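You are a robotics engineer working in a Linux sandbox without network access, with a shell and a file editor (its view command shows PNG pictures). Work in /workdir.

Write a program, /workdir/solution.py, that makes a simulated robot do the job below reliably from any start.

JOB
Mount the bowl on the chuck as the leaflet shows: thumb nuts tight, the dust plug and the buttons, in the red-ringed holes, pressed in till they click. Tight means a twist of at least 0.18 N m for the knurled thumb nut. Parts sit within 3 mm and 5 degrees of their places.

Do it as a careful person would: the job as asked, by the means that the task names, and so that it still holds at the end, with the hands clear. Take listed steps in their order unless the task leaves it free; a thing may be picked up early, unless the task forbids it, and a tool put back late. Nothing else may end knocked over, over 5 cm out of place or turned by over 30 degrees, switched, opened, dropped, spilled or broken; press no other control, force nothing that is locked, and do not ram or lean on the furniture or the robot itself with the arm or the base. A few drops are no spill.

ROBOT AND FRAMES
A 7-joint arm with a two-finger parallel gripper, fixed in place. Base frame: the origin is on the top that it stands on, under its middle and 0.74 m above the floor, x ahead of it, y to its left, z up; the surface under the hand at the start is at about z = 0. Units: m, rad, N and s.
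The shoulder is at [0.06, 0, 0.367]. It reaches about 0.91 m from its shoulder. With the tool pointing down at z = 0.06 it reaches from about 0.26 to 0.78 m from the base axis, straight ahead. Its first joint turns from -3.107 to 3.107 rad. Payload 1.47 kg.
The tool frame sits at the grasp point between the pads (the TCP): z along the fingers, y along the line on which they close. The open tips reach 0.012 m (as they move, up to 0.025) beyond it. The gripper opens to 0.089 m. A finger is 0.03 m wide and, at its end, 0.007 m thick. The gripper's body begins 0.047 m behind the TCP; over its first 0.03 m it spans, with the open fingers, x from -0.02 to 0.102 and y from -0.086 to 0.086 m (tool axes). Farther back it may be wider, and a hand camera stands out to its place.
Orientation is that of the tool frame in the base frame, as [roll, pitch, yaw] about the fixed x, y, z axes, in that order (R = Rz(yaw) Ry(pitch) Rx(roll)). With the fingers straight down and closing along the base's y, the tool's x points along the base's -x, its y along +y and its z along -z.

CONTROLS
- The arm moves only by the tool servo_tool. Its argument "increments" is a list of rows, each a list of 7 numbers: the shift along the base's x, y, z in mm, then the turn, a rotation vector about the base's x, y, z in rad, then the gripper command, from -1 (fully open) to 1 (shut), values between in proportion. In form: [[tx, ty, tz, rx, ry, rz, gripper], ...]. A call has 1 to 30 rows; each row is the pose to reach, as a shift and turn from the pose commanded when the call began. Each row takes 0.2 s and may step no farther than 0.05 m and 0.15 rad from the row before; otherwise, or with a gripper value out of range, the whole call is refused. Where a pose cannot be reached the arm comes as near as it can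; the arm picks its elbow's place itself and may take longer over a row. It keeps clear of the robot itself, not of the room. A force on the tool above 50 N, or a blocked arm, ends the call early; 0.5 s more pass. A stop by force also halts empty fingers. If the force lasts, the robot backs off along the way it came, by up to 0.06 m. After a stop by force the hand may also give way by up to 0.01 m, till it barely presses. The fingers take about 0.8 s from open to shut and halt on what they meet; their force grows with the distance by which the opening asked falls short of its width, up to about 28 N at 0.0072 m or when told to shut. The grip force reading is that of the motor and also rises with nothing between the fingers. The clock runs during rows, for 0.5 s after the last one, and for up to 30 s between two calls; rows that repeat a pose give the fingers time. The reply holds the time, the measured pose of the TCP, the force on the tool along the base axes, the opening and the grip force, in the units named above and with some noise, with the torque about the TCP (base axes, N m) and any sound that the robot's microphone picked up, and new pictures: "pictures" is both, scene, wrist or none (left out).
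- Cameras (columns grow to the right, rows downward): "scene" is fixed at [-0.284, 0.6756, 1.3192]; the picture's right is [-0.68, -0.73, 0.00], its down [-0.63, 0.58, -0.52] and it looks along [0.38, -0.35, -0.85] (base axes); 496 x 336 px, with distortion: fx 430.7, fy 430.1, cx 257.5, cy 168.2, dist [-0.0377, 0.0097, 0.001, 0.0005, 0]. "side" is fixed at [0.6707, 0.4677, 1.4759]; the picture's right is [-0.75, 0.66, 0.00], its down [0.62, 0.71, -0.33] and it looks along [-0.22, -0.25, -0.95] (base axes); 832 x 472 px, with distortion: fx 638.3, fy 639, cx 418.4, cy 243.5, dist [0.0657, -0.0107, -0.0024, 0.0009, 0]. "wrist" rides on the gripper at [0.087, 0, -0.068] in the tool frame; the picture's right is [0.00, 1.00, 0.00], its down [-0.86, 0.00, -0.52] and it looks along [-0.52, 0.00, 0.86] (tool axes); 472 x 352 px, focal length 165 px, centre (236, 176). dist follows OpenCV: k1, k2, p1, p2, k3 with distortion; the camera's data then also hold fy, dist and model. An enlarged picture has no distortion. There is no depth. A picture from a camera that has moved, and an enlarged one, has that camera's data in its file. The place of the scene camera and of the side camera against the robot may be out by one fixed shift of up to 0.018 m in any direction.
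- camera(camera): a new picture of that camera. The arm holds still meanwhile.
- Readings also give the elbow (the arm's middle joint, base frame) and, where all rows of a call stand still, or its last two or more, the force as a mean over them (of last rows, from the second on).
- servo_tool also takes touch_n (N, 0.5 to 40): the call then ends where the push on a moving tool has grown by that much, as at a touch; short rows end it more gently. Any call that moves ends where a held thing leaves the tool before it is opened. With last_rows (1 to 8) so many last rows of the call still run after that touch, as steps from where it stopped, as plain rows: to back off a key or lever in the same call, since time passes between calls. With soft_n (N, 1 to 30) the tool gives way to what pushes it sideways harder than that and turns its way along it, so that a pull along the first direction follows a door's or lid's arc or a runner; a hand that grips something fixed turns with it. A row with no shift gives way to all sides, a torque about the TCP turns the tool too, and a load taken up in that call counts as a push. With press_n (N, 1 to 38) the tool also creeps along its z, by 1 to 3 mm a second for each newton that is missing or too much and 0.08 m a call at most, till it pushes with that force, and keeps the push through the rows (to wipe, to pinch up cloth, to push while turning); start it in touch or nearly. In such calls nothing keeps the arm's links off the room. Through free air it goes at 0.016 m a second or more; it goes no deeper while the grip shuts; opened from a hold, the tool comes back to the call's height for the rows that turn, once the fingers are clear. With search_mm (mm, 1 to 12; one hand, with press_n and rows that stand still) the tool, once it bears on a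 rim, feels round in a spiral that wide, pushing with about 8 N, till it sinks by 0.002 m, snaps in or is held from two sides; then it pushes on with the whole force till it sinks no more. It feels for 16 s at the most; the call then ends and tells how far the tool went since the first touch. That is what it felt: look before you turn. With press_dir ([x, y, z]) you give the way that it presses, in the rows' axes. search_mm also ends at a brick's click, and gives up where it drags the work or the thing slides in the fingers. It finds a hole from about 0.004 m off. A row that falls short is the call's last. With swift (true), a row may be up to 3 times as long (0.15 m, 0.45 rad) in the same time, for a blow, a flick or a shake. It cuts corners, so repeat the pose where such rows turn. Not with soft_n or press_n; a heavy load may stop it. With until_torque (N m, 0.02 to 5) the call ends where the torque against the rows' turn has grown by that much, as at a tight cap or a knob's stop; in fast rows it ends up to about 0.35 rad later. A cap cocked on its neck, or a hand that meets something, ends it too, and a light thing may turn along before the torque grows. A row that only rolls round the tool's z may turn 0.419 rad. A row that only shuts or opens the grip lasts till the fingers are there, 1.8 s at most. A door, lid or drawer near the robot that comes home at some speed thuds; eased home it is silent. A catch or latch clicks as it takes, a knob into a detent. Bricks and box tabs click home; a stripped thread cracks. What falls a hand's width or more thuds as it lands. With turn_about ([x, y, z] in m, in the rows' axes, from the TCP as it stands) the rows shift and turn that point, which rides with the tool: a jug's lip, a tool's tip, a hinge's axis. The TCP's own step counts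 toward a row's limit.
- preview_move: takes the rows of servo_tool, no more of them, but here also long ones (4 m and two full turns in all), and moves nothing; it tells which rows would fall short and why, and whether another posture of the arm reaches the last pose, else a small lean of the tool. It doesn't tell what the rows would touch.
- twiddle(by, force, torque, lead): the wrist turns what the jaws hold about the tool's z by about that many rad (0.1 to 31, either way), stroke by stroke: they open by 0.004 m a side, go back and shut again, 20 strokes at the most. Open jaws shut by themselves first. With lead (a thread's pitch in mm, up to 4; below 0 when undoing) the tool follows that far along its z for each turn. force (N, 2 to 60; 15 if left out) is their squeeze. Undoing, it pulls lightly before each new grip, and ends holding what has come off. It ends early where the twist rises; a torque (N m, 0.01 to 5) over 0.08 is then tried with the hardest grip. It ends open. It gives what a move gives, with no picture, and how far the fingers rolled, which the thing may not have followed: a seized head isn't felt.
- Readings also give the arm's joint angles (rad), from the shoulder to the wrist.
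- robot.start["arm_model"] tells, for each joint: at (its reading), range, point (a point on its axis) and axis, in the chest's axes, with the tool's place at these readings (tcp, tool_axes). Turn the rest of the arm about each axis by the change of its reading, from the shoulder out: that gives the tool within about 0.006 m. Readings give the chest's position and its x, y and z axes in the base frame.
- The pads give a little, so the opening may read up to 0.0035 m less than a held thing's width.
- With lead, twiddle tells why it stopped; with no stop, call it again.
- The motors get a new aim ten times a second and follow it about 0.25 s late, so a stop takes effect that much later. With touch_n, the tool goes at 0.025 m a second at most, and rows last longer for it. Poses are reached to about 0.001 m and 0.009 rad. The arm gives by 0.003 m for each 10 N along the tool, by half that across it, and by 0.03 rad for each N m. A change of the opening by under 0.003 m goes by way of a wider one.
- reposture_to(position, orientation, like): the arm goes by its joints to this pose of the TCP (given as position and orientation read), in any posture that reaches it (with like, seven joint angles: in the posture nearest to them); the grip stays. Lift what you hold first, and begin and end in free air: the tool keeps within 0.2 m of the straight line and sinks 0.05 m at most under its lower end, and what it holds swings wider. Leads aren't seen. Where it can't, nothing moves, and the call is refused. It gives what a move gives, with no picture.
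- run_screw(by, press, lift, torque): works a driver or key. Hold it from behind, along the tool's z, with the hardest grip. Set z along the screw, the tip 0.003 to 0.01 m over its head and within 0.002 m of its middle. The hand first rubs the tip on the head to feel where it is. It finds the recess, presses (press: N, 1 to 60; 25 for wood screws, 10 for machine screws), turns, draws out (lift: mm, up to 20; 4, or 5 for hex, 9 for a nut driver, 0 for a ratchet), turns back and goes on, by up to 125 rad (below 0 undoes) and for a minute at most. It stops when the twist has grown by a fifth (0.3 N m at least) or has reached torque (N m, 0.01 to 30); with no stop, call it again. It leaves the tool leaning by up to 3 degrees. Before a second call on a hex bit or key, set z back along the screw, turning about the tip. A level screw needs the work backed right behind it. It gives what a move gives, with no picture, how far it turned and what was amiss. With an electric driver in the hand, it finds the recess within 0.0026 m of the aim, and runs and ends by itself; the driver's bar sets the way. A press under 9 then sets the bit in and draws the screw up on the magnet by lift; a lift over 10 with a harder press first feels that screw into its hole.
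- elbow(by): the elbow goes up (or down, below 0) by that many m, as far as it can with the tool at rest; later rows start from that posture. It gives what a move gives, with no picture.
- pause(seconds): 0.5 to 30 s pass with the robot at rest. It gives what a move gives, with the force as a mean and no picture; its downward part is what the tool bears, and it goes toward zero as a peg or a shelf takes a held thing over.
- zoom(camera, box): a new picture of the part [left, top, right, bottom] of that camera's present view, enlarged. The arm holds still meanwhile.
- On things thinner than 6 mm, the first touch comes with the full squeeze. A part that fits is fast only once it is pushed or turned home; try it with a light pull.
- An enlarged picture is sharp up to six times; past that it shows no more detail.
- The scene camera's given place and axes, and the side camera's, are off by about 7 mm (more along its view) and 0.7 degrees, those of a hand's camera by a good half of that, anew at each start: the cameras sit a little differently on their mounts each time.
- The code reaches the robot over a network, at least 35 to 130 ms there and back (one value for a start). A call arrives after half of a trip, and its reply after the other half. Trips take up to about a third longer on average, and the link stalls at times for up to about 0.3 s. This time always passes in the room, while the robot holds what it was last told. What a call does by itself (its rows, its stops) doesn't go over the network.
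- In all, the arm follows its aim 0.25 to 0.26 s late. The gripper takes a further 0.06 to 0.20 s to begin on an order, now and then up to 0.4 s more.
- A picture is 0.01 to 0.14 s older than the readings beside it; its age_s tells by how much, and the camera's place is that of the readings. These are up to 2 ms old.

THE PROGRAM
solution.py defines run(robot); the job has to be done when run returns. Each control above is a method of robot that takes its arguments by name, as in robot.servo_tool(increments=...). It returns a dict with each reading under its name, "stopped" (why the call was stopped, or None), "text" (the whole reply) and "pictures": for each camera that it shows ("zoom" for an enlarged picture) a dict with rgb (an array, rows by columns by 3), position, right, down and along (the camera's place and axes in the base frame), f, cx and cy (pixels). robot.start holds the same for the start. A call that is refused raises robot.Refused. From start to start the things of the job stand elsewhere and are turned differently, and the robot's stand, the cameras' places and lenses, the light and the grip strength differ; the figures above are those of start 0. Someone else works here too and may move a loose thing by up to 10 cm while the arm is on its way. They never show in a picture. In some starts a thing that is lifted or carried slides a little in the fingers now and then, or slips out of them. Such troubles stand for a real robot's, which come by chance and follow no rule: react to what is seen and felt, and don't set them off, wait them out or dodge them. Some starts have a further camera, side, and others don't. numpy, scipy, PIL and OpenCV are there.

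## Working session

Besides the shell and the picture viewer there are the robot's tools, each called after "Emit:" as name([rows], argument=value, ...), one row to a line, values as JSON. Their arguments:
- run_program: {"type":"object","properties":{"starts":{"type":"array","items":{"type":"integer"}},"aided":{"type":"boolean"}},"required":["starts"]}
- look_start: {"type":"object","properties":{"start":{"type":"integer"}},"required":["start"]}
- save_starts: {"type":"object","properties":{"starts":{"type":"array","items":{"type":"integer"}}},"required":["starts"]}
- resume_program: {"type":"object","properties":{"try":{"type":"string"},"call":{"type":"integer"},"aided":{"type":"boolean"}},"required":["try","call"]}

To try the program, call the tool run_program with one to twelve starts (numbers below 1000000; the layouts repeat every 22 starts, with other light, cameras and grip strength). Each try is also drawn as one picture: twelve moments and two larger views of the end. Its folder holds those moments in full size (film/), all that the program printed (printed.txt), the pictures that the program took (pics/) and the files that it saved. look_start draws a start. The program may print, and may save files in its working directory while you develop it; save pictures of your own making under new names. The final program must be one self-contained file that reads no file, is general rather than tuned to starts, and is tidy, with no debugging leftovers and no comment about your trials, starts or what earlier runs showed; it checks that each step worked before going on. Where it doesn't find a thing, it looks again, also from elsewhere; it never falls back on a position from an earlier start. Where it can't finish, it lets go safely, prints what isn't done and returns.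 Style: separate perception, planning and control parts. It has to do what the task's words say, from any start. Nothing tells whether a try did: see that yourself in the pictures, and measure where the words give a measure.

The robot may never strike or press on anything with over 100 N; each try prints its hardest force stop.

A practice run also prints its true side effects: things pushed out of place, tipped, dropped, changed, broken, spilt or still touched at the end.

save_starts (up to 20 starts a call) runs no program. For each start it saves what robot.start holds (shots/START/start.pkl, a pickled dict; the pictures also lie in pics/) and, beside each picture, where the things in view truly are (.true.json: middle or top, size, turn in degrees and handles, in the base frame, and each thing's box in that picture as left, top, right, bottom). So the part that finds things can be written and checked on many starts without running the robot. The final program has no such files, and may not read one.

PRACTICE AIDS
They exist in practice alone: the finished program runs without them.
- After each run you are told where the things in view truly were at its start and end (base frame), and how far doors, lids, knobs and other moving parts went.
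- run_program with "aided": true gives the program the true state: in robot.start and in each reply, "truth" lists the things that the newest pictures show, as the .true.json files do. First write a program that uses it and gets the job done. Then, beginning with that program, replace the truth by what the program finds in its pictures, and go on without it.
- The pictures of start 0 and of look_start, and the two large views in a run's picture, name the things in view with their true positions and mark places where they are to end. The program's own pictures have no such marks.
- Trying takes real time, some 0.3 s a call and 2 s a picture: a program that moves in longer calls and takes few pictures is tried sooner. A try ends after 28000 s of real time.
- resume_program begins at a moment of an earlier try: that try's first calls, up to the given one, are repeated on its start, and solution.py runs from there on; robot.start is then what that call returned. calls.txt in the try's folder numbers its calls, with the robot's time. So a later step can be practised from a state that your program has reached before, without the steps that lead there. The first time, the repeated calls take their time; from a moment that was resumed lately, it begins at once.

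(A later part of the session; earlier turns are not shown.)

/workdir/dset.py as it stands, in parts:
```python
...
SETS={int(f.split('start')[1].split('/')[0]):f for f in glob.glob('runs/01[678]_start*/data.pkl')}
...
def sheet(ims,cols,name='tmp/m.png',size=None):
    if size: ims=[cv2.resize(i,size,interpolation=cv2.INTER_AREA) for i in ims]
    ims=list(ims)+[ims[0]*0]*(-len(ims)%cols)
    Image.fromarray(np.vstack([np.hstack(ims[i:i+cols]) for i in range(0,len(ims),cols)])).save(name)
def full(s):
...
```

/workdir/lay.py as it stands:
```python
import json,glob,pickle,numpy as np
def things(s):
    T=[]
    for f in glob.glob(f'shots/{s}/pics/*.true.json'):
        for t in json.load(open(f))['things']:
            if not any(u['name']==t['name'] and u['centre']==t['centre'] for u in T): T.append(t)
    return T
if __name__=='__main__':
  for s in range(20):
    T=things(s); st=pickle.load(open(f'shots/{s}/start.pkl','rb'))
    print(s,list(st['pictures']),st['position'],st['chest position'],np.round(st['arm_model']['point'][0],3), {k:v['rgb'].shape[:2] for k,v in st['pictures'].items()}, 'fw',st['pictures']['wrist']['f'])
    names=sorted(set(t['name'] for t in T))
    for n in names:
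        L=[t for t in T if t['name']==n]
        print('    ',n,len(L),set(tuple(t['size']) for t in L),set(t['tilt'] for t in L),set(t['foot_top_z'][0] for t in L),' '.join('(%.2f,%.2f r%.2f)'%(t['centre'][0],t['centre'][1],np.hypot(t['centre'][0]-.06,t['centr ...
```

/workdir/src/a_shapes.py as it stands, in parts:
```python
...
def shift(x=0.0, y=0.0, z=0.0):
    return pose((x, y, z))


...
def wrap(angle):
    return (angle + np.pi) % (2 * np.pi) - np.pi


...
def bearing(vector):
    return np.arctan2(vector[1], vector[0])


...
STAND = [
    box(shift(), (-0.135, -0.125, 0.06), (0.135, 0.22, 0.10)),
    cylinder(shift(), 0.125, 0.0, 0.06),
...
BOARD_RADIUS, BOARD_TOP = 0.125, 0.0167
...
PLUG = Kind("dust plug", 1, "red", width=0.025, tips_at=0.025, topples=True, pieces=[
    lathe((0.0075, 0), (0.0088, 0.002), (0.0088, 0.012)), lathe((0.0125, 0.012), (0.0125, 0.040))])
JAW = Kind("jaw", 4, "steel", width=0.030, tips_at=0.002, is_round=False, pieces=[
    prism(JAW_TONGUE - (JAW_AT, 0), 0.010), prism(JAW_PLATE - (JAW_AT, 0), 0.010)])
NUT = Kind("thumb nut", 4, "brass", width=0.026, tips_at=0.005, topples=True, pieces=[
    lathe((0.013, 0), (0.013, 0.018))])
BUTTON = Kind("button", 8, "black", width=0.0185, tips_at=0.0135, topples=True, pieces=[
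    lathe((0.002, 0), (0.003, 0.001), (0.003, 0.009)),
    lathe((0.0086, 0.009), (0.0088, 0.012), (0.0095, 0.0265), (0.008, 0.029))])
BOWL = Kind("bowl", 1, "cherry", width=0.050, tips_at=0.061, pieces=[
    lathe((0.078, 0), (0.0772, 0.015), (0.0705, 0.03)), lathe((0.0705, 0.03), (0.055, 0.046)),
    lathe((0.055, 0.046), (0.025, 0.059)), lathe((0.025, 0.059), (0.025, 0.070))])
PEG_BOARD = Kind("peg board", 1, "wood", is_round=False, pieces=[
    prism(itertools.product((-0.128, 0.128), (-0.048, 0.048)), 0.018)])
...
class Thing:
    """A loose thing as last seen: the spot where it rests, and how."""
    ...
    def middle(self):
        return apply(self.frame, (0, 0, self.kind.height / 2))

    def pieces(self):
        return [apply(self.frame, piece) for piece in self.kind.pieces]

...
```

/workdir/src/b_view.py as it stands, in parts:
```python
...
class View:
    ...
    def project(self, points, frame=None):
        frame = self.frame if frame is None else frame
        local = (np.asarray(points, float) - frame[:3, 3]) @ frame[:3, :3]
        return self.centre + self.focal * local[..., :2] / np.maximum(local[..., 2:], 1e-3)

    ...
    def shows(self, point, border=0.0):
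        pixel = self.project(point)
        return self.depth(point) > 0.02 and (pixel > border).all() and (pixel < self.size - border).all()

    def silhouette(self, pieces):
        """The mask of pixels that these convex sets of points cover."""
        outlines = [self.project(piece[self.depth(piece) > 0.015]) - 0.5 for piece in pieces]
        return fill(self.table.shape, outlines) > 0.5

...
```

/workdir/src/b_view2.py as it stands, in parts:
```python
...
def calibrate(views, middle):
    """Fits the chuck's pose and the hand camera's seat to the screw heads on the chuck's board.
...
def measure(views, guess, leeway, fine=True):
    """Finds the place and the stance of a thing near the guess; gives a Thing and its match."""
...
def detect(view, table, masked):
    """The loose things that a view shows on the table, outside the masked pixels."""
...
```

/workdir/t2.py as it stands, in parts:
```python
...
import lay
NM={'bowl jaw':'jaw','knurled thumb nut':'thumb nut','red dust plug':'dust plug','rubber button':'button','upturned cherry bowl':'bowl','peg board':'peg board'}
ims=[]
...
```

View /workdir/tmp/m.png

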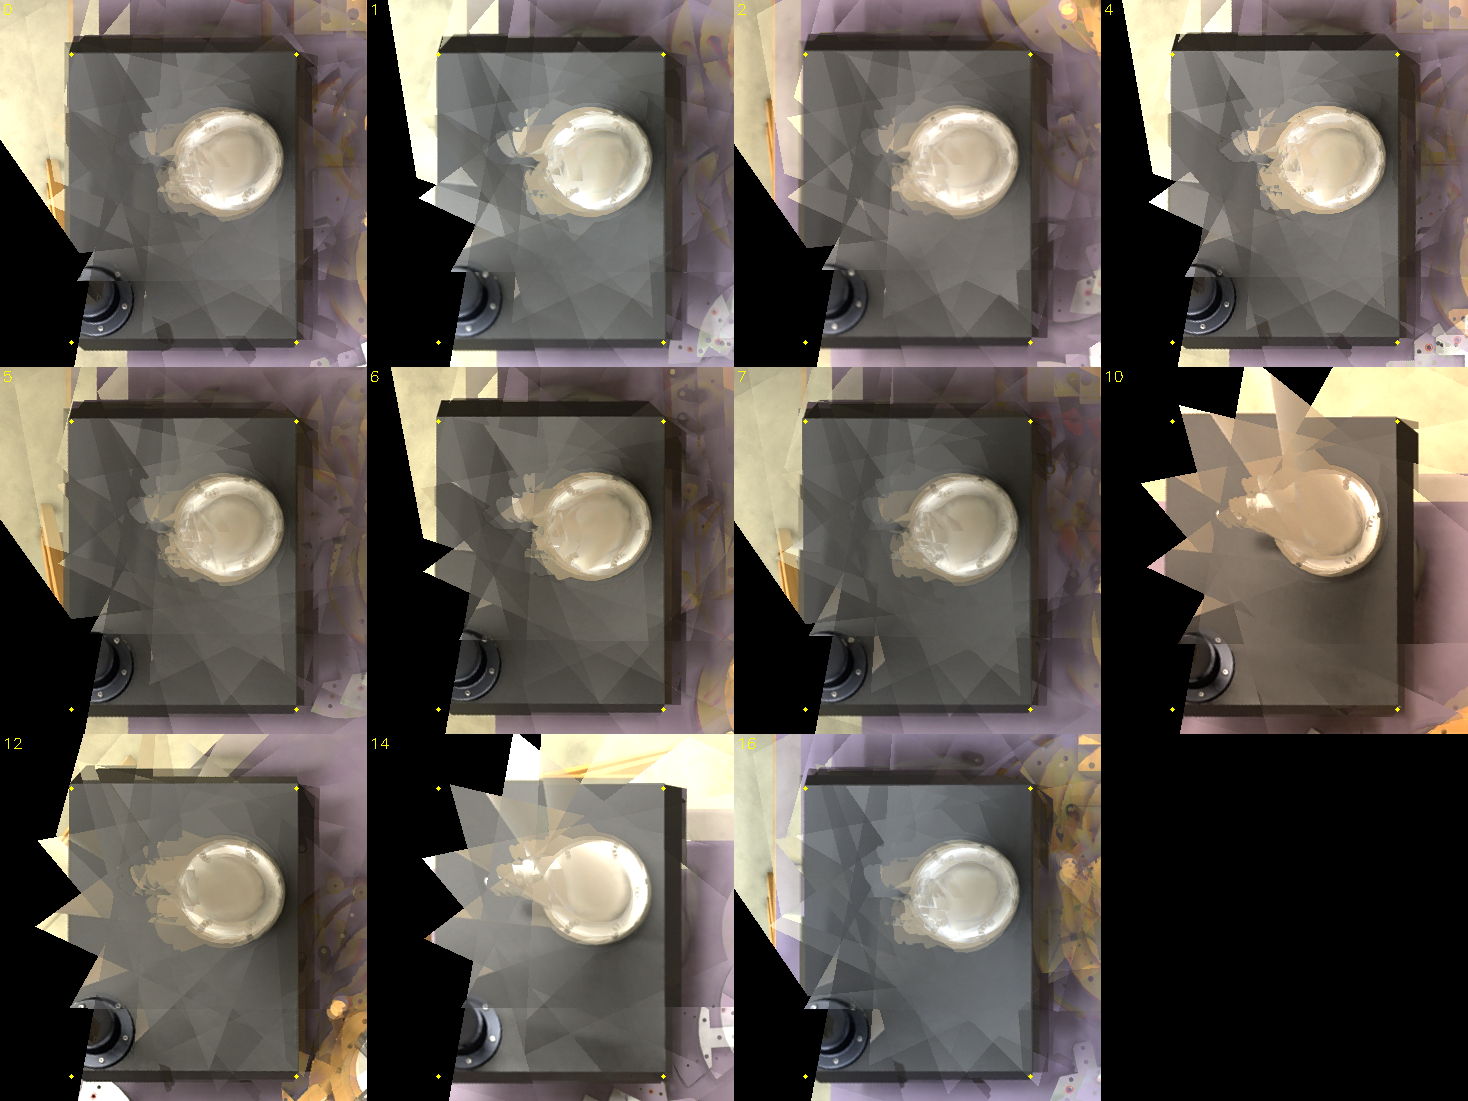

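```bash
cd /workdir && sed -i 's/box(shift(), (-0.135, -0.125, 0.06), (0.135, 0.22, 0.10))/box(shift(), (-0.137, -0.131, 0.06), (0.136, 0.216, 0.10))/' src/a_shapes.py && cat > t4.py <<'EOF'
from dset import *
NM={'bowl jaw':JAW,'knurled thumb nut':NUT,'red dust plug':PLUG,'rubber button':BUTTON,'upturned cherry bowl':BOWL}
rng=np.random.default_rng(0); ims=[]
for s in sorted(SETS):
    D=full(s); groups={}
    for t,v,T,w in D['P']: groups.setdefault(id(t) if 0 else (t['name'],*t['centre']),[t,[]])[1].append(v)
    rows=[]
    for t,vs in groups.values():
        k=NM[t['name']]; g=Thing(k,shift(*(np.array(t['centre'][:2])+rng.normal(0,.004,2))))
        t0=time.time(); th,m=measure(vs,g,.015); dt=time.time()-t0
        one=[measure([v],g,.015) for v in vs]
        rows.append((k,t,th,m,dt,one))
        if t['tilt'] or m<.7 or th.stance!='upright':
            for v in vs:
                im=v.rgb.copy(); c,_=cv2.findContours(v.silhouette(th.pieces()).astype(np.uint8),0,1); cv2.drawContours(im,c,-1,(255,255,0),1)
                im=cv2.getRectSubPix(im,(200,200),tuple(map(float,v.project(th.middle)))); cv2.putText(im,'%d %s %d'%(s,th.stance,t['tilt']),(2,12),0,.45,(255,255,0)); ims.append(im)
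    off=np.median([th.middle[:2]-t['centre'][:2] for k,t,th,*_ in rows],0)
    print('start',s,'off',off*1e3)
    for k,t,th,m,dt,one in rows:
        e=(th.middle[:2]-t['centre'][:2]-off)*1e3
        print('   %-9s tilt %3d %-8s m %.2f e %5.1f %5.1f'%(k.name,t['tilt'],th.stance,m,*e),'yaw %.1f'%np.degrees(wrap(bearing(th.spot[:,0])-np.radians(t['yaw']+90))) if k is JAW else '','|',[(a.stance[:3],round(float(b),2),round(1e3*np.linalg.norm(a.middle[:2]-th.middle[:2]),1)) for a,b in one],'%.1fs'%dt)
sheet(ims,8)
EOF
python t4.py
```

```text
start 0 off [-0.8587  0.8683]
   jaw       tilt   0 upright  m 0.90 e   0.0   0.5 yaw 0.2 | [('upr', 0.89, np.float64(0.4)), ('upr', 0.91, np.float64(0.4))] 0.2s
   jaw       tilt   0 upright  m 0.90 e   0.4   0.1 yaw 0.0 | [('upr', 0.9, np.float64(0.6)), ('upr', 0.9, np.float64(0.4))] 0.2s
   bowl      tilt   0 upright  m 0.97 e   0.4   0.6  | [('upr', 0.97, np.float64(0.7)), ('upr', 0.99, np.float64(0.7))] 0.2s
   dust plug tilt   0 upright  m 0.94 e  -0.5  -0.2  | [('upr', 0.96, np.float64(0.0)), ('upr', 0.93, np.float64(0.2))] 0.1s
   thumb nut tilt   0 upright  m 0.74 e  -0.0   0.0  | [('upr', 0.74, np.float64(0.0))] 0.0s
   button    tilt   0 upright  m 0.73 e  -0.1  -0.4  | [('upr', 0.76, np.float64(0.4)), ('upr', 0.73, np.float64(0.5))] 0.1s
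   button    tilt   0 upright  m 0.72 e   0.4  -0.0  | [('upr', 0.73, np.float64(0.4)), ('upr', 0.75, np.float64(0.6))] 0.1s
   thumb nut tilt   0 upright  m 0.71 e  -0.1  -0.2  | [('upr', 0.75, np.float64(0.1)), ('upr', 0.67, np.float64(0.2))] 0.1s
start 1 off [0.6697 1.0853]
   jaw       tilt   0 upright  m 0.89 e   0.4  -0.5 yaw -0.5 | [('upr', 0.91, np.float64(0.7)), ('upr', 0.88, np.float64(0.7))] 0.2s
   jaw       tilt   0 upright  m 0.89 e  -1.3   0.5 yaw -0.0 | [('upr', 0.91, np.float64(1.1)), ('upr', 0.89, np.float64(1.0))] 0.2s
   bowl      tilt   0 upright  m 0.98 e   0.3   1.3  | [('upr', 0.97, np.float64(0.6)), ('upr', 0.98, np.float64(0.7))] 0.1s
   dust plug tilt   0 upright  m 0.98 e   0.0   0.1  | [('upr', 0.99, np.float64(0.1)), ('upr', 0.97, np.float64(0.1))] 0.1s
   thumb nut tilt   0 upright  m 0.66 e  -0.0  -0.2  | [('upr', 0.75, np.float64(0.4)), ('lyi', 0.71, np.float64(0.4))] 0.1s
   button    tilt   0 upright  m 0.71 e  -0.3  -0.1  | [('upr', 0.73, np.float64(0.1)), ('upr', 0.7, np.float64(0.1))] 0.1s
   button    tilt   0 upright  m 0.73 e  -0.0   0.2  | [('upr', 0.73, np.float64(0.2)), ('inv', 0.83, np.float64(5.4))] 0.2s
   thumb nut tilt   0 upright  m 0.65 e   0.2  -0.8  | [('upr', 0.76, np.float64(0.4)), ('lyi', 0.69, np.float64(0.4))] 0.1s
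start 2 off [-0.3822 -0.4709]
   button    tilt 180 inverted m 0.52 e   0.4  -0.4  | [('inv', 0.7, np.float64(0.7)), ('inv', 0.44, np.float64(0.9))] 0.1s
   jaw       tilt   0 upright  m 0.92 e   0.0   0.2 yaw 0.2 | [('upr', 0.91, np.float64(0.1)), ('upr', 0.92, np.float64(0.1))] 0.2s
   jaw       tilt   0 upright  m 0.90 e   1.0   0.3 yaw 0.8 | [('upr', 0.91, np.float64(1.0)), ('upr', 0.9, np.float64(0.8))] 0.2s
   bowl      tilt   0 upright  m 0.98 e   0.8   0.0  | [('upr', 0.98, np.float64(0.5)), ('upr', 0.98, np.float64(0.6))] 0.1s
   dust plug tilt   0 upright  m 0.97 e   0.0  -0.1  | [('upr', 0.97, np.float64(0.2)), ('upr', 0.97, np.float64(0.3))] 0.2s
   thumb nut tilt   0 upright  m 0.62 e  -0.2  -0.1  | [('upr', 0.74, np.float64(0.2)), ('lyi', 0.66, np.float64(0.5))] 0.1s
   button    tilt   0 upright  m 0.71 e  -0.2  -0.3  | [('inv', 0.8, np.float64(0.4)), ('inv', 0.82, np.float64(5.5))] 0.3s
   thumb nut tilt   0 upright  m 0.62 e  -0.5   0.1  | [('upr', 0.74, np.float64(0.1)), ('lyi', 0.67, np.float64(0.7))] 0.1s
   button    tilt   0 upright  m 0.66 e  -0.5   0.2  | [('inv', 0.8, np.float64(0.8)), ('inv', 0.76, np.float64(5.6))] 0.2s
start 4 off [ 0.573  -0.8658]
   button    tilt  87 lying    m 0.77 e   0.0   0.1  | [('lyi', 0.8, np.float64(0.0)), ('lyi', 0.76, np.float64(0.1))] 0.3s
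   jaw       tilt   0 upright  m 0.89 e  -0.1  -0.0 yaw 0.2 | [('upr', 0.9, np.float64(0.3)), ('upr', 0.89, np.float64(0.4))] 0.2s
   jaw       tilt   0 upright  m 0.89 e   0.3  -0.0 yaw -0.2 | [('upr', 0.89, np.float64(0.6)), ('upr', 0.89, np.float64(0.5))] 0.2s
   bowl      tilt   0 upright  m 0.97 e  -0.1   0.7  | [('upr', 0.97, np.float64(0.6)), ('upr', 0.98, np.float64(0.7))] 0.1s
   dust plug tilt   0 upright  m 0.93 e  -0.1  -0.3  | [('upr', 0.96, np.float64(0.4)), ('upr', 0.93, np.float64(0.4))] 0.4s
   thumb nut tilt   0 upright  m 0.66 e  -0.3   0.0  | [('upr', 0.76, np.float64(0.5)), ('lyi', 0.69, np.float64(0.2))] 0.1s
   button    tilt   0 upright  m 0.73 e   0.1   0.4  | [('upr', 0.74, np.float64(0.3)), ('inv', 0.78, np.float64(5.4))] 0.2s
   button    tilt   0 upright  m 0.75 e   0.3  -0.2  | [('upr', 0.73, np.float64(0.4)), ('upr', 0.78, np.float64(0.5))] 0.2s
   thumb nut tilt   0 upright  m 0.64 e   0.6   0.3  | [('upr', 0.74, np.float64(0.3)), ('lyi', 0.7, np.float64(0.5))] 0.1s
start 5 off [-1.0153 -0.0255]
   button    tilt  87 lying    m 0.66 e  -0.2   0.5  | [('lyi', 0.76, np.float64(0.1)), ('lyi', 0.57, np.float64(0.2))] 0.3s
   button    tilt  87 lying    m 0.77 e   0.1  -0.2  | [('lyi', 0.79, np.float64(0.2)), ('lyi', 0.77, np.float64(0.2))] 0.3s
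   jaw       tilt   0 upright  m 0.89 e  -0.5  -0.4 yaw 0.2 | [('upr', 0.9, np.float64(0.4)), ('upr', 0.89, np.float64(0.5))] 0.2s
   jaw       tilt   0 upright  m 0.90 e  -0.3  -0.7 yaw 0.2 | [('upr', 0.9, np.float64(0.4)), ('upr', 0.9, np.float64(0.4))] 0.2s
   bowl      tilt   0 upright  m 0.97 e   0.1   0.7  | [('upr', 0.97, np.float64(0.4)), ('upr', 0.98, np.float64(0.5))] 0.1s
   dust plug tilt   0 upright  m 0.93 e   0.1  -0.1  | [('upr', 0.95, np.float64(0.1)), ('upr', 0.92, np.float64(0.3))] 0.2s
   thumb nut tilt   0 upright  m 0.64 e  -0.1   0.6  | [('upr', 0.75, np.float64(0.1)), ('lyi', 0.68, np.float64(0.6))] 0.1s
   button    tilt   0 upright  m 0.72 e  -0.3   0.1  | [('upr', 0.73, np.float64(0.5)), ('inv', 0.83, np.float64(5.9))] 0.2s
   button    tilt   0 upright  m 0.73 e   0.1   0.9  | [('inv', 0.82, np.float64(0.8)), ('inv', 0.81, np.float64(5.6))] 0.2s
   thumb nut tilt   0 upright  m 0.63 e   0.6  -0.2  | [('upr', 0.74, np.float64(0.1)), ('lyi', 0.67, np.float64(0.5))] 0.1s
start 6 off [-0.4798 -0.5745]
   button    tilt 180 inverted m 0.68 e   0.1  -0.1  | [('inv', 0.73, np.float64(0.1)), ('inv', 0.64, np.float64(0.1))] 0.2s
   jaw       tilt   0 upright  m 0.89 e  -0.1   0.3 yaw -0.5 | [('upr', 0.9, np.float64(0.3)), ('upr', 0.89, np.float64(0.5))] 0.2s
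   jaw       tilt   0 upright  m 0.90 e   0.5   0.1 yaw 0.5 | [('upr', 0.9, np.float64(0.3)), ('upr', 0.9, np.float64(0.3))] 0.2s
   bowl      tilt   0 upright  m 0.97 e   0.2   0.3  | [('upr', 0.97, np.float64(0.5)), ('upr', 0.98, np.float64(0.5))] 0.1s
   dust plug tilt   0 upright  m 0.96 e   0.0   0.2  | [('upr', 0.96, np.float64(0.1)), ('upr', 0.96, np.float64(0.1))] 0.2s
   thumb nut tilt   0 upright  m 0.53 e  -0.6  -0.7  | [('upr', 0.53, np.float64(0.0))] 0.0s
   button    tilt   0 upright  m 0.75 e  -0.1  -0.1  | [('upr', 0.76, np.float64(0.2)), ('upr', 0.75, np.float64(0.3))] 0.2s
   button    tilt   0 upright  m 0.73 e  -0.3  -0.5  | [('inv', 0.82, np.float64(1.0)), ('inv', 0.83, np.float64(5.2))] 0.2s
   thumb nut tilt   0 upright  m 0.76 e   0.0   0.0  | [('upr', 0.76, np.float64(0.0))] 0.0s
start 7 off [-0.6546 -0.0117]
   dust plug tilt  90 lying    m 0.97 e  -0.0  -0.6  | [('lyi', 0.98, np.float64(0.1)), ('lyi', 0.96, np.float64(0.0))] 0.3s
   jaw       tilt   0 upright  m 0.90 e   0.2   0.4 yaw -0.5 | [('upr', 0.91, np.float64(0.5)), ('upr', 0.9, np.float64(0.5))] 0.2s
   jaw       tilt   0 upright  m 0.90 e   0.4   0.1 yaw 0.5 | [('upr', 0.9, np.float64(0.6)), ('upr', 0.91, np.float64(0.5))] 0.2s
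   bowl      tilt   0 upright  m 0.98 e   0.3   1.0  | [('upr', 0.98, np.float64(0.3)), ('upr', 0.99, np.float64(0.4))] 0.2s
   thumb nut tilt   0 upright  m 0.63 e  -0.1  -0.4  | [('upr', 0.75, np.float64(0.2)), ('lyi', 0.67, np.float64(0.6))] 0.1s
   button    tilt   0 upright  m 0.78 e  -0.2  -0.1  | [('upr', 0.76, np.float64(0.3)), ('upr', 0.81, np.float64(0.4))] 0.2s
   button    tilt   0 upright  m 0.67 e  -0.7   0.3  | [('inv', 0.81, np.float64(0.6)), ('inv', 0.73, np.float64(5.8))] 0.2s
   thumb nut tilt   0 upright  m 0.65 e   0.0  -0.6  | [('upr', 0.76, np.float64(0.2)), ('lyi', 0.69, np.float64(0.3))] 0.1s
start 10 off [-0.8008  0.7754]
   button    tilt 180 inverted m 0.58 e  -0.0   0.0  | [('inv', 0.73, np.float64(0.2)), ('inv', 0.5, np.float64(0.3))] 0.2s
   button    tilt 180 inverted m 0.60 e  -0.1   0.5  | [('inv', 0.72, np.float64(0.5)), ('inv', 0.53, np.float64(0.6))] 0.2s
   jaw       tilt   0 upright  m 0.89 e   0.4  -0.8 yaw -1.0 | [('upr', 0.9, np.float64(0.5)), ('upr', 0.88, np.float64(0.5))] 0.2s
   jaw       tilt   0 upright  m 0.86 e  -1.1  -1.6 yaw 0.7 | [('upr', 0.86, np.float64(0.0))] 0.1s
   bowl      tilt   0 upright  m 0.98 e  -0.5   0.1  | [('upr', 0.98, np.float64(0.3)), ('upr', 0.99, np.float64(0.4))] 0.1s
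   dust plug tilt   0 upright  m 0.94 e  -0.1  -0.1  | [('upr', 0.96, np.float64(0.0)), ('upr', 0.93, np.float64(0.1))] 0.2s
   thumb nut tilt   0 upright  m 0.68 e   0.0  -0.0  | [('upr', 0.75, np.float64(0.6)), ('upr', 0.64, np.float64(0.6))] 0.1s
   button    tilt   0 upright  m 0.73 e   0.2   0.2  | [('inv', 0.82, np.float64(0.3)), ('inv', 0.83, np.float64(5.6))] 0.2s
   thumb nut tilt   0 upright  m 0.77 e   0.5   0.2  | [('upr', 0.76, np.float64(0.2)), ('upr', 0.78, np.float64(0.2))] 0.1s
   button    tilt   0 upright  m 0.73 e   0.6  -0.4  | [('upr', 0.72, np.float64(0.3)), ('inv', 0.82, np.float64(5.4))] 0.2s
start 12 off [ 0.0556 -0.5904]
   button    tilt  87 lying    m 0.76 e  -0.3   0.1  | [('lyi', 0.83, np.float64(0.2)), ('lyi', 0.71, np.float64(0.3))] 0.3s
   jaw       tilt   0 upright  m 0.89 e   0.6  -0.8 yaw 0.2 | [('upr', 0.9, np.float64(0.3)), ('upr', 0.88, np.float64(0.3))] 0.2s
   jaw       tilt   0 upright  m 0.90 e   0.4  -0.7 yaw 0.0 | [('upr', 0.9, np.float64(0.6)), ('upr', 0.91, np.float64(0.6))] 0.2s
   bowl      tilt   0 upright  m 0.97 e   0.2   0.3  | [('upr', 0.96, np.float64(0.2)), ('upr', 0.98, np.float64(0.2))] 0.1s
   dust plug tilt   0 upright  m 0.91 e  -0.2   0.4  | [('upr', 0.95, np.float64(0.4)), ('upr', 0.92, np.float64(0.9))] 0.2s
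   thumb nut tilt   0 upright  m 0.78 e  -0.1   0.2  | [('upr', 0.78, np.float64(0.0))] 0.1s
   button    tilt   0 upright  m 0.77 e  -0.3   0.0  | [('upr', 0.77, np.float64(0.0))] 0.1s
   button    tilt   0 upright  m 0.72 e   0.0  -0.1  | [('upr', 0.73, np.float64(0.1)), ('upr', 0.71, np.float64(0.1))] 0.1s
   thumb nut tilt   0 upright  m 0.63 e   0.0  -0.4  | [('upr', 0.73, np.float64(0.2)), ('lyi', 0.69, np.float64(1.6))] 0.1s
start 14 off [0.4827 0.6168]
   jaw       tilt   0 upright  m 0.88 e  -0.8  -0.9 yaw -0.2 | [('upr', 0.9, np.float64(1.0)), ('upr', 0.88, np.float64(1.5))] 0.2s
   jaw       tilt   0 upright  m 0.86 e   0.0  -0.2 yaw -0.2 | [('upr', 0.87, np.float64(0.2)), ('upr', 0.85, np.float64(0.5))] 0.2s
   bowl      tilt   0 upright  m 0.98 e  -0.4   0.0  | [('upr', 0.98, np.float64(0.2)), ('upr', 0.98, np.float64(0.2))] 0.2s
   dust plug tilt   0 upright  m 0.96 e   0.2   0.4  | [('upr', 0.97, np.float64(0.0)), ('inv', 1.0, np.float64(3.0))] 0.2s
   thumb nut tilt   0 upright  m 0.63 e   0.2  -0.0  | [('upr', 0.75, np.float64(0.1)), ('lyi', 0.68, np.float64(0.8))] 0.1s
   button    tilt   0 upright  m 0.73 e  -0.1   0.5  | [('upr', 0.73, np.float64(0.3)), ('inv', 0.83, np.float64(5.6))] 0.2s
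   button    tilt   0 upright  m 0.70 e  -0.0  -0.6  | [('inv', 0.8, np.float64(3.6)), ('inv', 0.8, np.float64(3.2))] 0.2s
   thumb nut tilt   0 upright  m 0.75 e   0.0   0.2  | [('upr', 0.77, np.float64(0.0)), ('upr', 0.74, np.float64(0.0))] 0.1s
start 16 off [ 0.987  -0.7796]
   jaw       tilt   0 upright  m 0.89 e  -0.8  -0.8 yaw 0.3 | [('upr', 0.91, np.float64(0.9)), ('upr', 0.89, np.float64(0.9))] 0.2s
   jaw       tilt   0 upright  m 0.89 e   0.4   0.4 yaw 0.0 | [('upr', 0.91, np.float64(0.6)), ('upr', 0.89, np.float64(0.6))] 0.2s
   bowl      tilt   0 upright  m 0.97 e   0.6   1.4  | [('upr', 0.97, np.float64(0.5)), ('upr', 0.98, np.float64(0.6))] 0.1s
   dust plug tilt   0 upright  m 0.95 e  -0.7  -0.3  | [('upr', 0.94, np.float64(0.1)), ('upr', 0.96, np.float64(0.0))] 0.2s
   thumb nut tilt   0 upright  m 0.63 e   0.1   0.0  | [('upr', 0.74, np.float64(0.1)), ('lyi', 0.69, np.float64(0.6))] 0.1s
   button    tilt   0 upright  m 0.69 e  -0.7  -0.0  | [('upr', 0.72, np.float64(0.6)), ('inv', 0.79, np.float64(5.7))] 0.2s
   button    tilt   0 upright  m 0.72 e  -0.1   0.2  | [('upr', 0.71, np.float64(0.3)), ('inv', 0.81, np.float64(5.4))] 0.2s
   thumb nut tilt   0 upright  m 0.62 e   0.6  -0.3  | [('upr', 0.74, np.float64(0.3)), ('lyi', 0.65, np.float64(0.4))] 0.1s
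```

View /workdir/tmp/m.png

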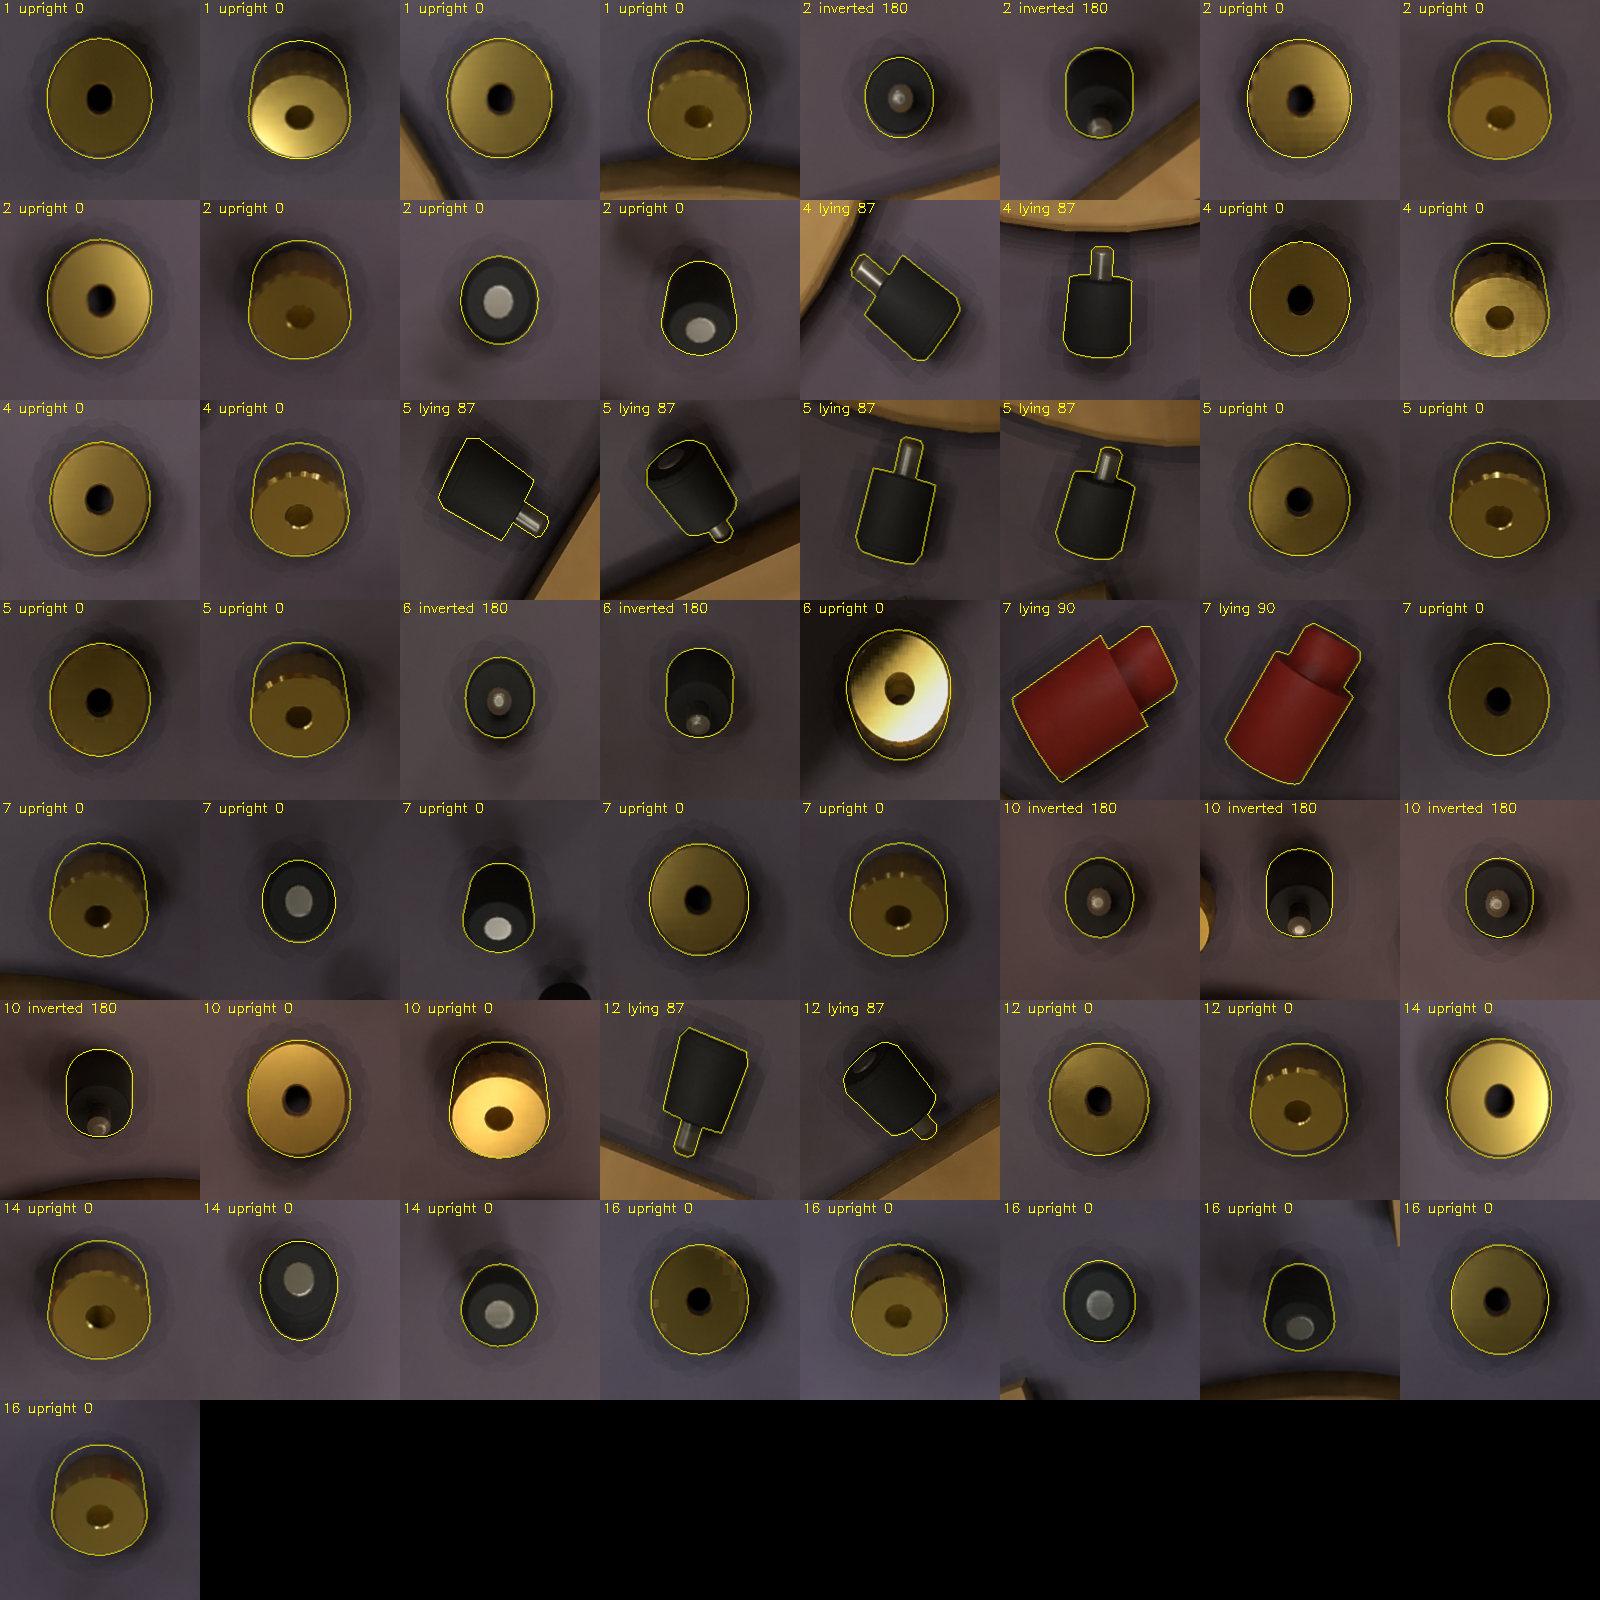

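```bash
cd /workdir && cat > t5.py <<'EOF'
from dset import *
import scipy.optimize as so
last=[]
def least_squares(*a,**k):
    f=so.least_squares(*a,**k); last.append(f); return f
import dset; dset.least_squares=least_squares
for s in sorted(SETS):
    D=full(s)
    calibrate(D['V']+D['S'],D['C'][:2,3]); f=last[-1]; cov=np.linalg.inv(f.jac.T@f.jac)*.04
    print(s,'seat',f.x[:3]*1e3,np.degrees(f.x[3:6]),'dz %.2f'%((f.x[8]-BOARD_TOP)*1e3),'sd',np.sqrt(np.diag(cov))[[0,1,2,8]]*1e3)
print(D['truth'][0]); print(D['start']['arm_model']['range']); print([k for k in D['start']])
EOF
python t5.py; sed -n 1,12p runs/015*/calls.txt | cut -c1-250; ls runs/017_start0
```

```text
0 seat [0.8362 5.6263 3.0317] [ 0.0255  0.1445 -0.0344] dz 0.40 sd [0.1125 0.1709 0.214  0.225 ]
1 seat [-0.6845 -0.0591  5.7173] [ 0.2522  0.3867 -0.1793] dz 0.15 sd [0.1355 0.1981 0.2333 0.232 ]
2 seat [ 0.0872 -0.7551  4.6725] [ 0.2701  0.0934 -0.0684] dz 0.12 sd [0.132  0.2016 0.2248 0.2214]
4 seat [-3.5721  2.6063 -2.4128] [-0.115  -0.2011  0.0175] dz 0.07 sd [0.1151 0.1702 0.2011 0.2089]
5 seat [-2.1999 -2.8884 -1.6225] [ 0.3755 -0.2873 -0.0066] dz -0.42 sd [0.1198 0.1742 0.2202 0.2264]
6 seat [ 4.252  -0.6814  3.3076] [-0.3072 -0.667   0.152 ] dz -0.44 sd [0.1697 0.1954 0.2524 0.2471]
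7 seat [ 2.6315 -0.097  -2.5239] [ 0.2718  0.2689 -0.5789] dz 0.01 sd [0.1289 0.1918 0.2451 0.2469]
10 seat [0.9848 1.1906 1.644 ] [ 0.0148  0.244  -0.0428] dz 0.65 sd [0.2302 0.221  0.2207 0.2276]
12 seat [ 2.7943  1.7677 -4.2214] [ 0.0248  0.2697 -0.044 ] dz -0.13 sd [0.2055 0.2187 0.2207 0.229 ]
14 seat [ 2.543  -0.2577  4.6805] [ 0.0304 -0.2976  0.2905] dz 0.38 sd [0.2087 0.1947 0.2191 0.2253]
16 seat [-0.4142  1.8347 -7.263 ] [ 0.0188  0.2202 -0.3396] dz 0.22 sd [0.1399 0.1875 0.2315 0.2254]
{'name': 'bowl jaw', 'centre': [0.242, 0.182, 0.005], 'size': [0.143, 0.106, 0.01], 'yaw': -12.0, 'tilt': 0, 'foot_top_z': [0.0, 0.01]}
[[-3.05433, 3.05433], [-2.02458, 2.05949], [-3.05433, 3.05433], [-0.05236, 3.15905], [-3.05433, 3.05433], [-1.65806, 3.10669], [-3.05433, 3.05433]]
['stopped', 'text', 'clock', 'position', 'orientation', 'force', 'moment', 'grip_width', 'grip_force', 'joint angles', 'elbow', 'chest position', 'chest axes', 'pictures', 'arm_model']
1 2.6 s servo_tool
2 4.0 s reposture_to
3 4.0 s preview_move
4 4.0 s preview_move
5 4.1 s preview_move
6 4.1 s preview_move
7 4.2 s preview_move
8 4.2 s preview_move
9 4.2 s preview_move
10 4.3 s preview_move
11 4.3 s preview_move
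12 4.4 s preview_move
calls.txt
data.pkl
film
film.png
pics
printed.txt
solution.py
```

```bash
cd /workdir && python t2.py 2>&1 | cut -c1-260; cat > t6.py <<'EOF'
from dset import *
D=full(12); ims=[]
for v in D['S']:
    if v.shows(np.array([.25,-.1,0]),60):
        im=v.rgb.copy(); o=im//3
        for k,c in dict(wood=(0,255,0),brass=(255,255,0),cherry=(255,0,0),black=(0,0,255),steel=(0,255,255)).items(): o[v.surfaces[k]]=c
        ims+=[im,o]
        print([(t.kind.name,t.spot[:2,3]) for t in detect(v,D['tm'],v.hidden) if t.kind is PEG_BOARD], measure([v],Thing(PEG_BOARD,shift(.27,-.12)),.06,False)[1])
sheet(ims[:8],4)
EOF
python t6.py
```

```text
0 leaf [0.555 0.33 ] 0.0 [1, 4, 4, 8, 1, 1] err max 8.6 MISS [] t 0.7 1.6 0.5
1 leaf [0.575 0.105] 0.0 [1, 4, 4, 9, 1, 1] err max 5.7 MISS [] t 0.8 1.7 0.5
2 leaf [0.515 0.06 ] -0.035 [1, 4, 4, 8, 1, 1] err max 6.8 MISS [] t 0.6 1.6 0.5
4 leaf [0.585 0.28 ] 0.0 [1, 4, 4, 8, 1, 1] err max 7.7 MISS [] t 0.6 1.7 0.5
5 leaf [0.565 0.125] 0.035 [1, 4, 4, 8, 1, 1] err max 5.7 MISS [] t 0.7 1.6 0.6
6 leaf [0.56 0.3 ] 0.07 [1, 4, 4, 8, 1, 1] err max 7.2 MISS [] t 0.6 1.6 0.5
7 leaf [0.545 0.33 ] 0.0 [1, 4, 4, 8, 1, 1] err max 10.4 MISS [] t 0.6 1.7 0.5
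10 leaf [0.065 0.58 ] 1.571 [1, 2, 4, 8, 1, 1] err max 8.5 MISS [('bowl jaw', [-0.239, 0.184, 0.005]), ('bowl jaw', [-0.238, 0.437, 0.005])] t 0.5 1.7 0.2
12 leaf [0.22 0.59] 0.733 [1, 3, 4, 8, 1, 0] err max 6.0 MISS [] t 0.6 1.9 0.4
14 leaf [0.11  0.555] 1.606 [1, 4, 4, 9, 0, 1] err max 9.2 MISS [('upturned cherry bowl', [0.7, 0.545, 0.035])] t 0.5 1.8 0.4
16 leaf [0.51 0.18] 0.0 [1, 4, 4, 8, 1, 1] err max 8.2 MISS [] t 0.7 1.8 0.7
[] -0.025490783
[] 0.23075394
[] 0.20832399
[('peg board', array([0.2742, 0.19  ]))] 0.17886797
[] 0.16674908
[] -2.116094e-11
```

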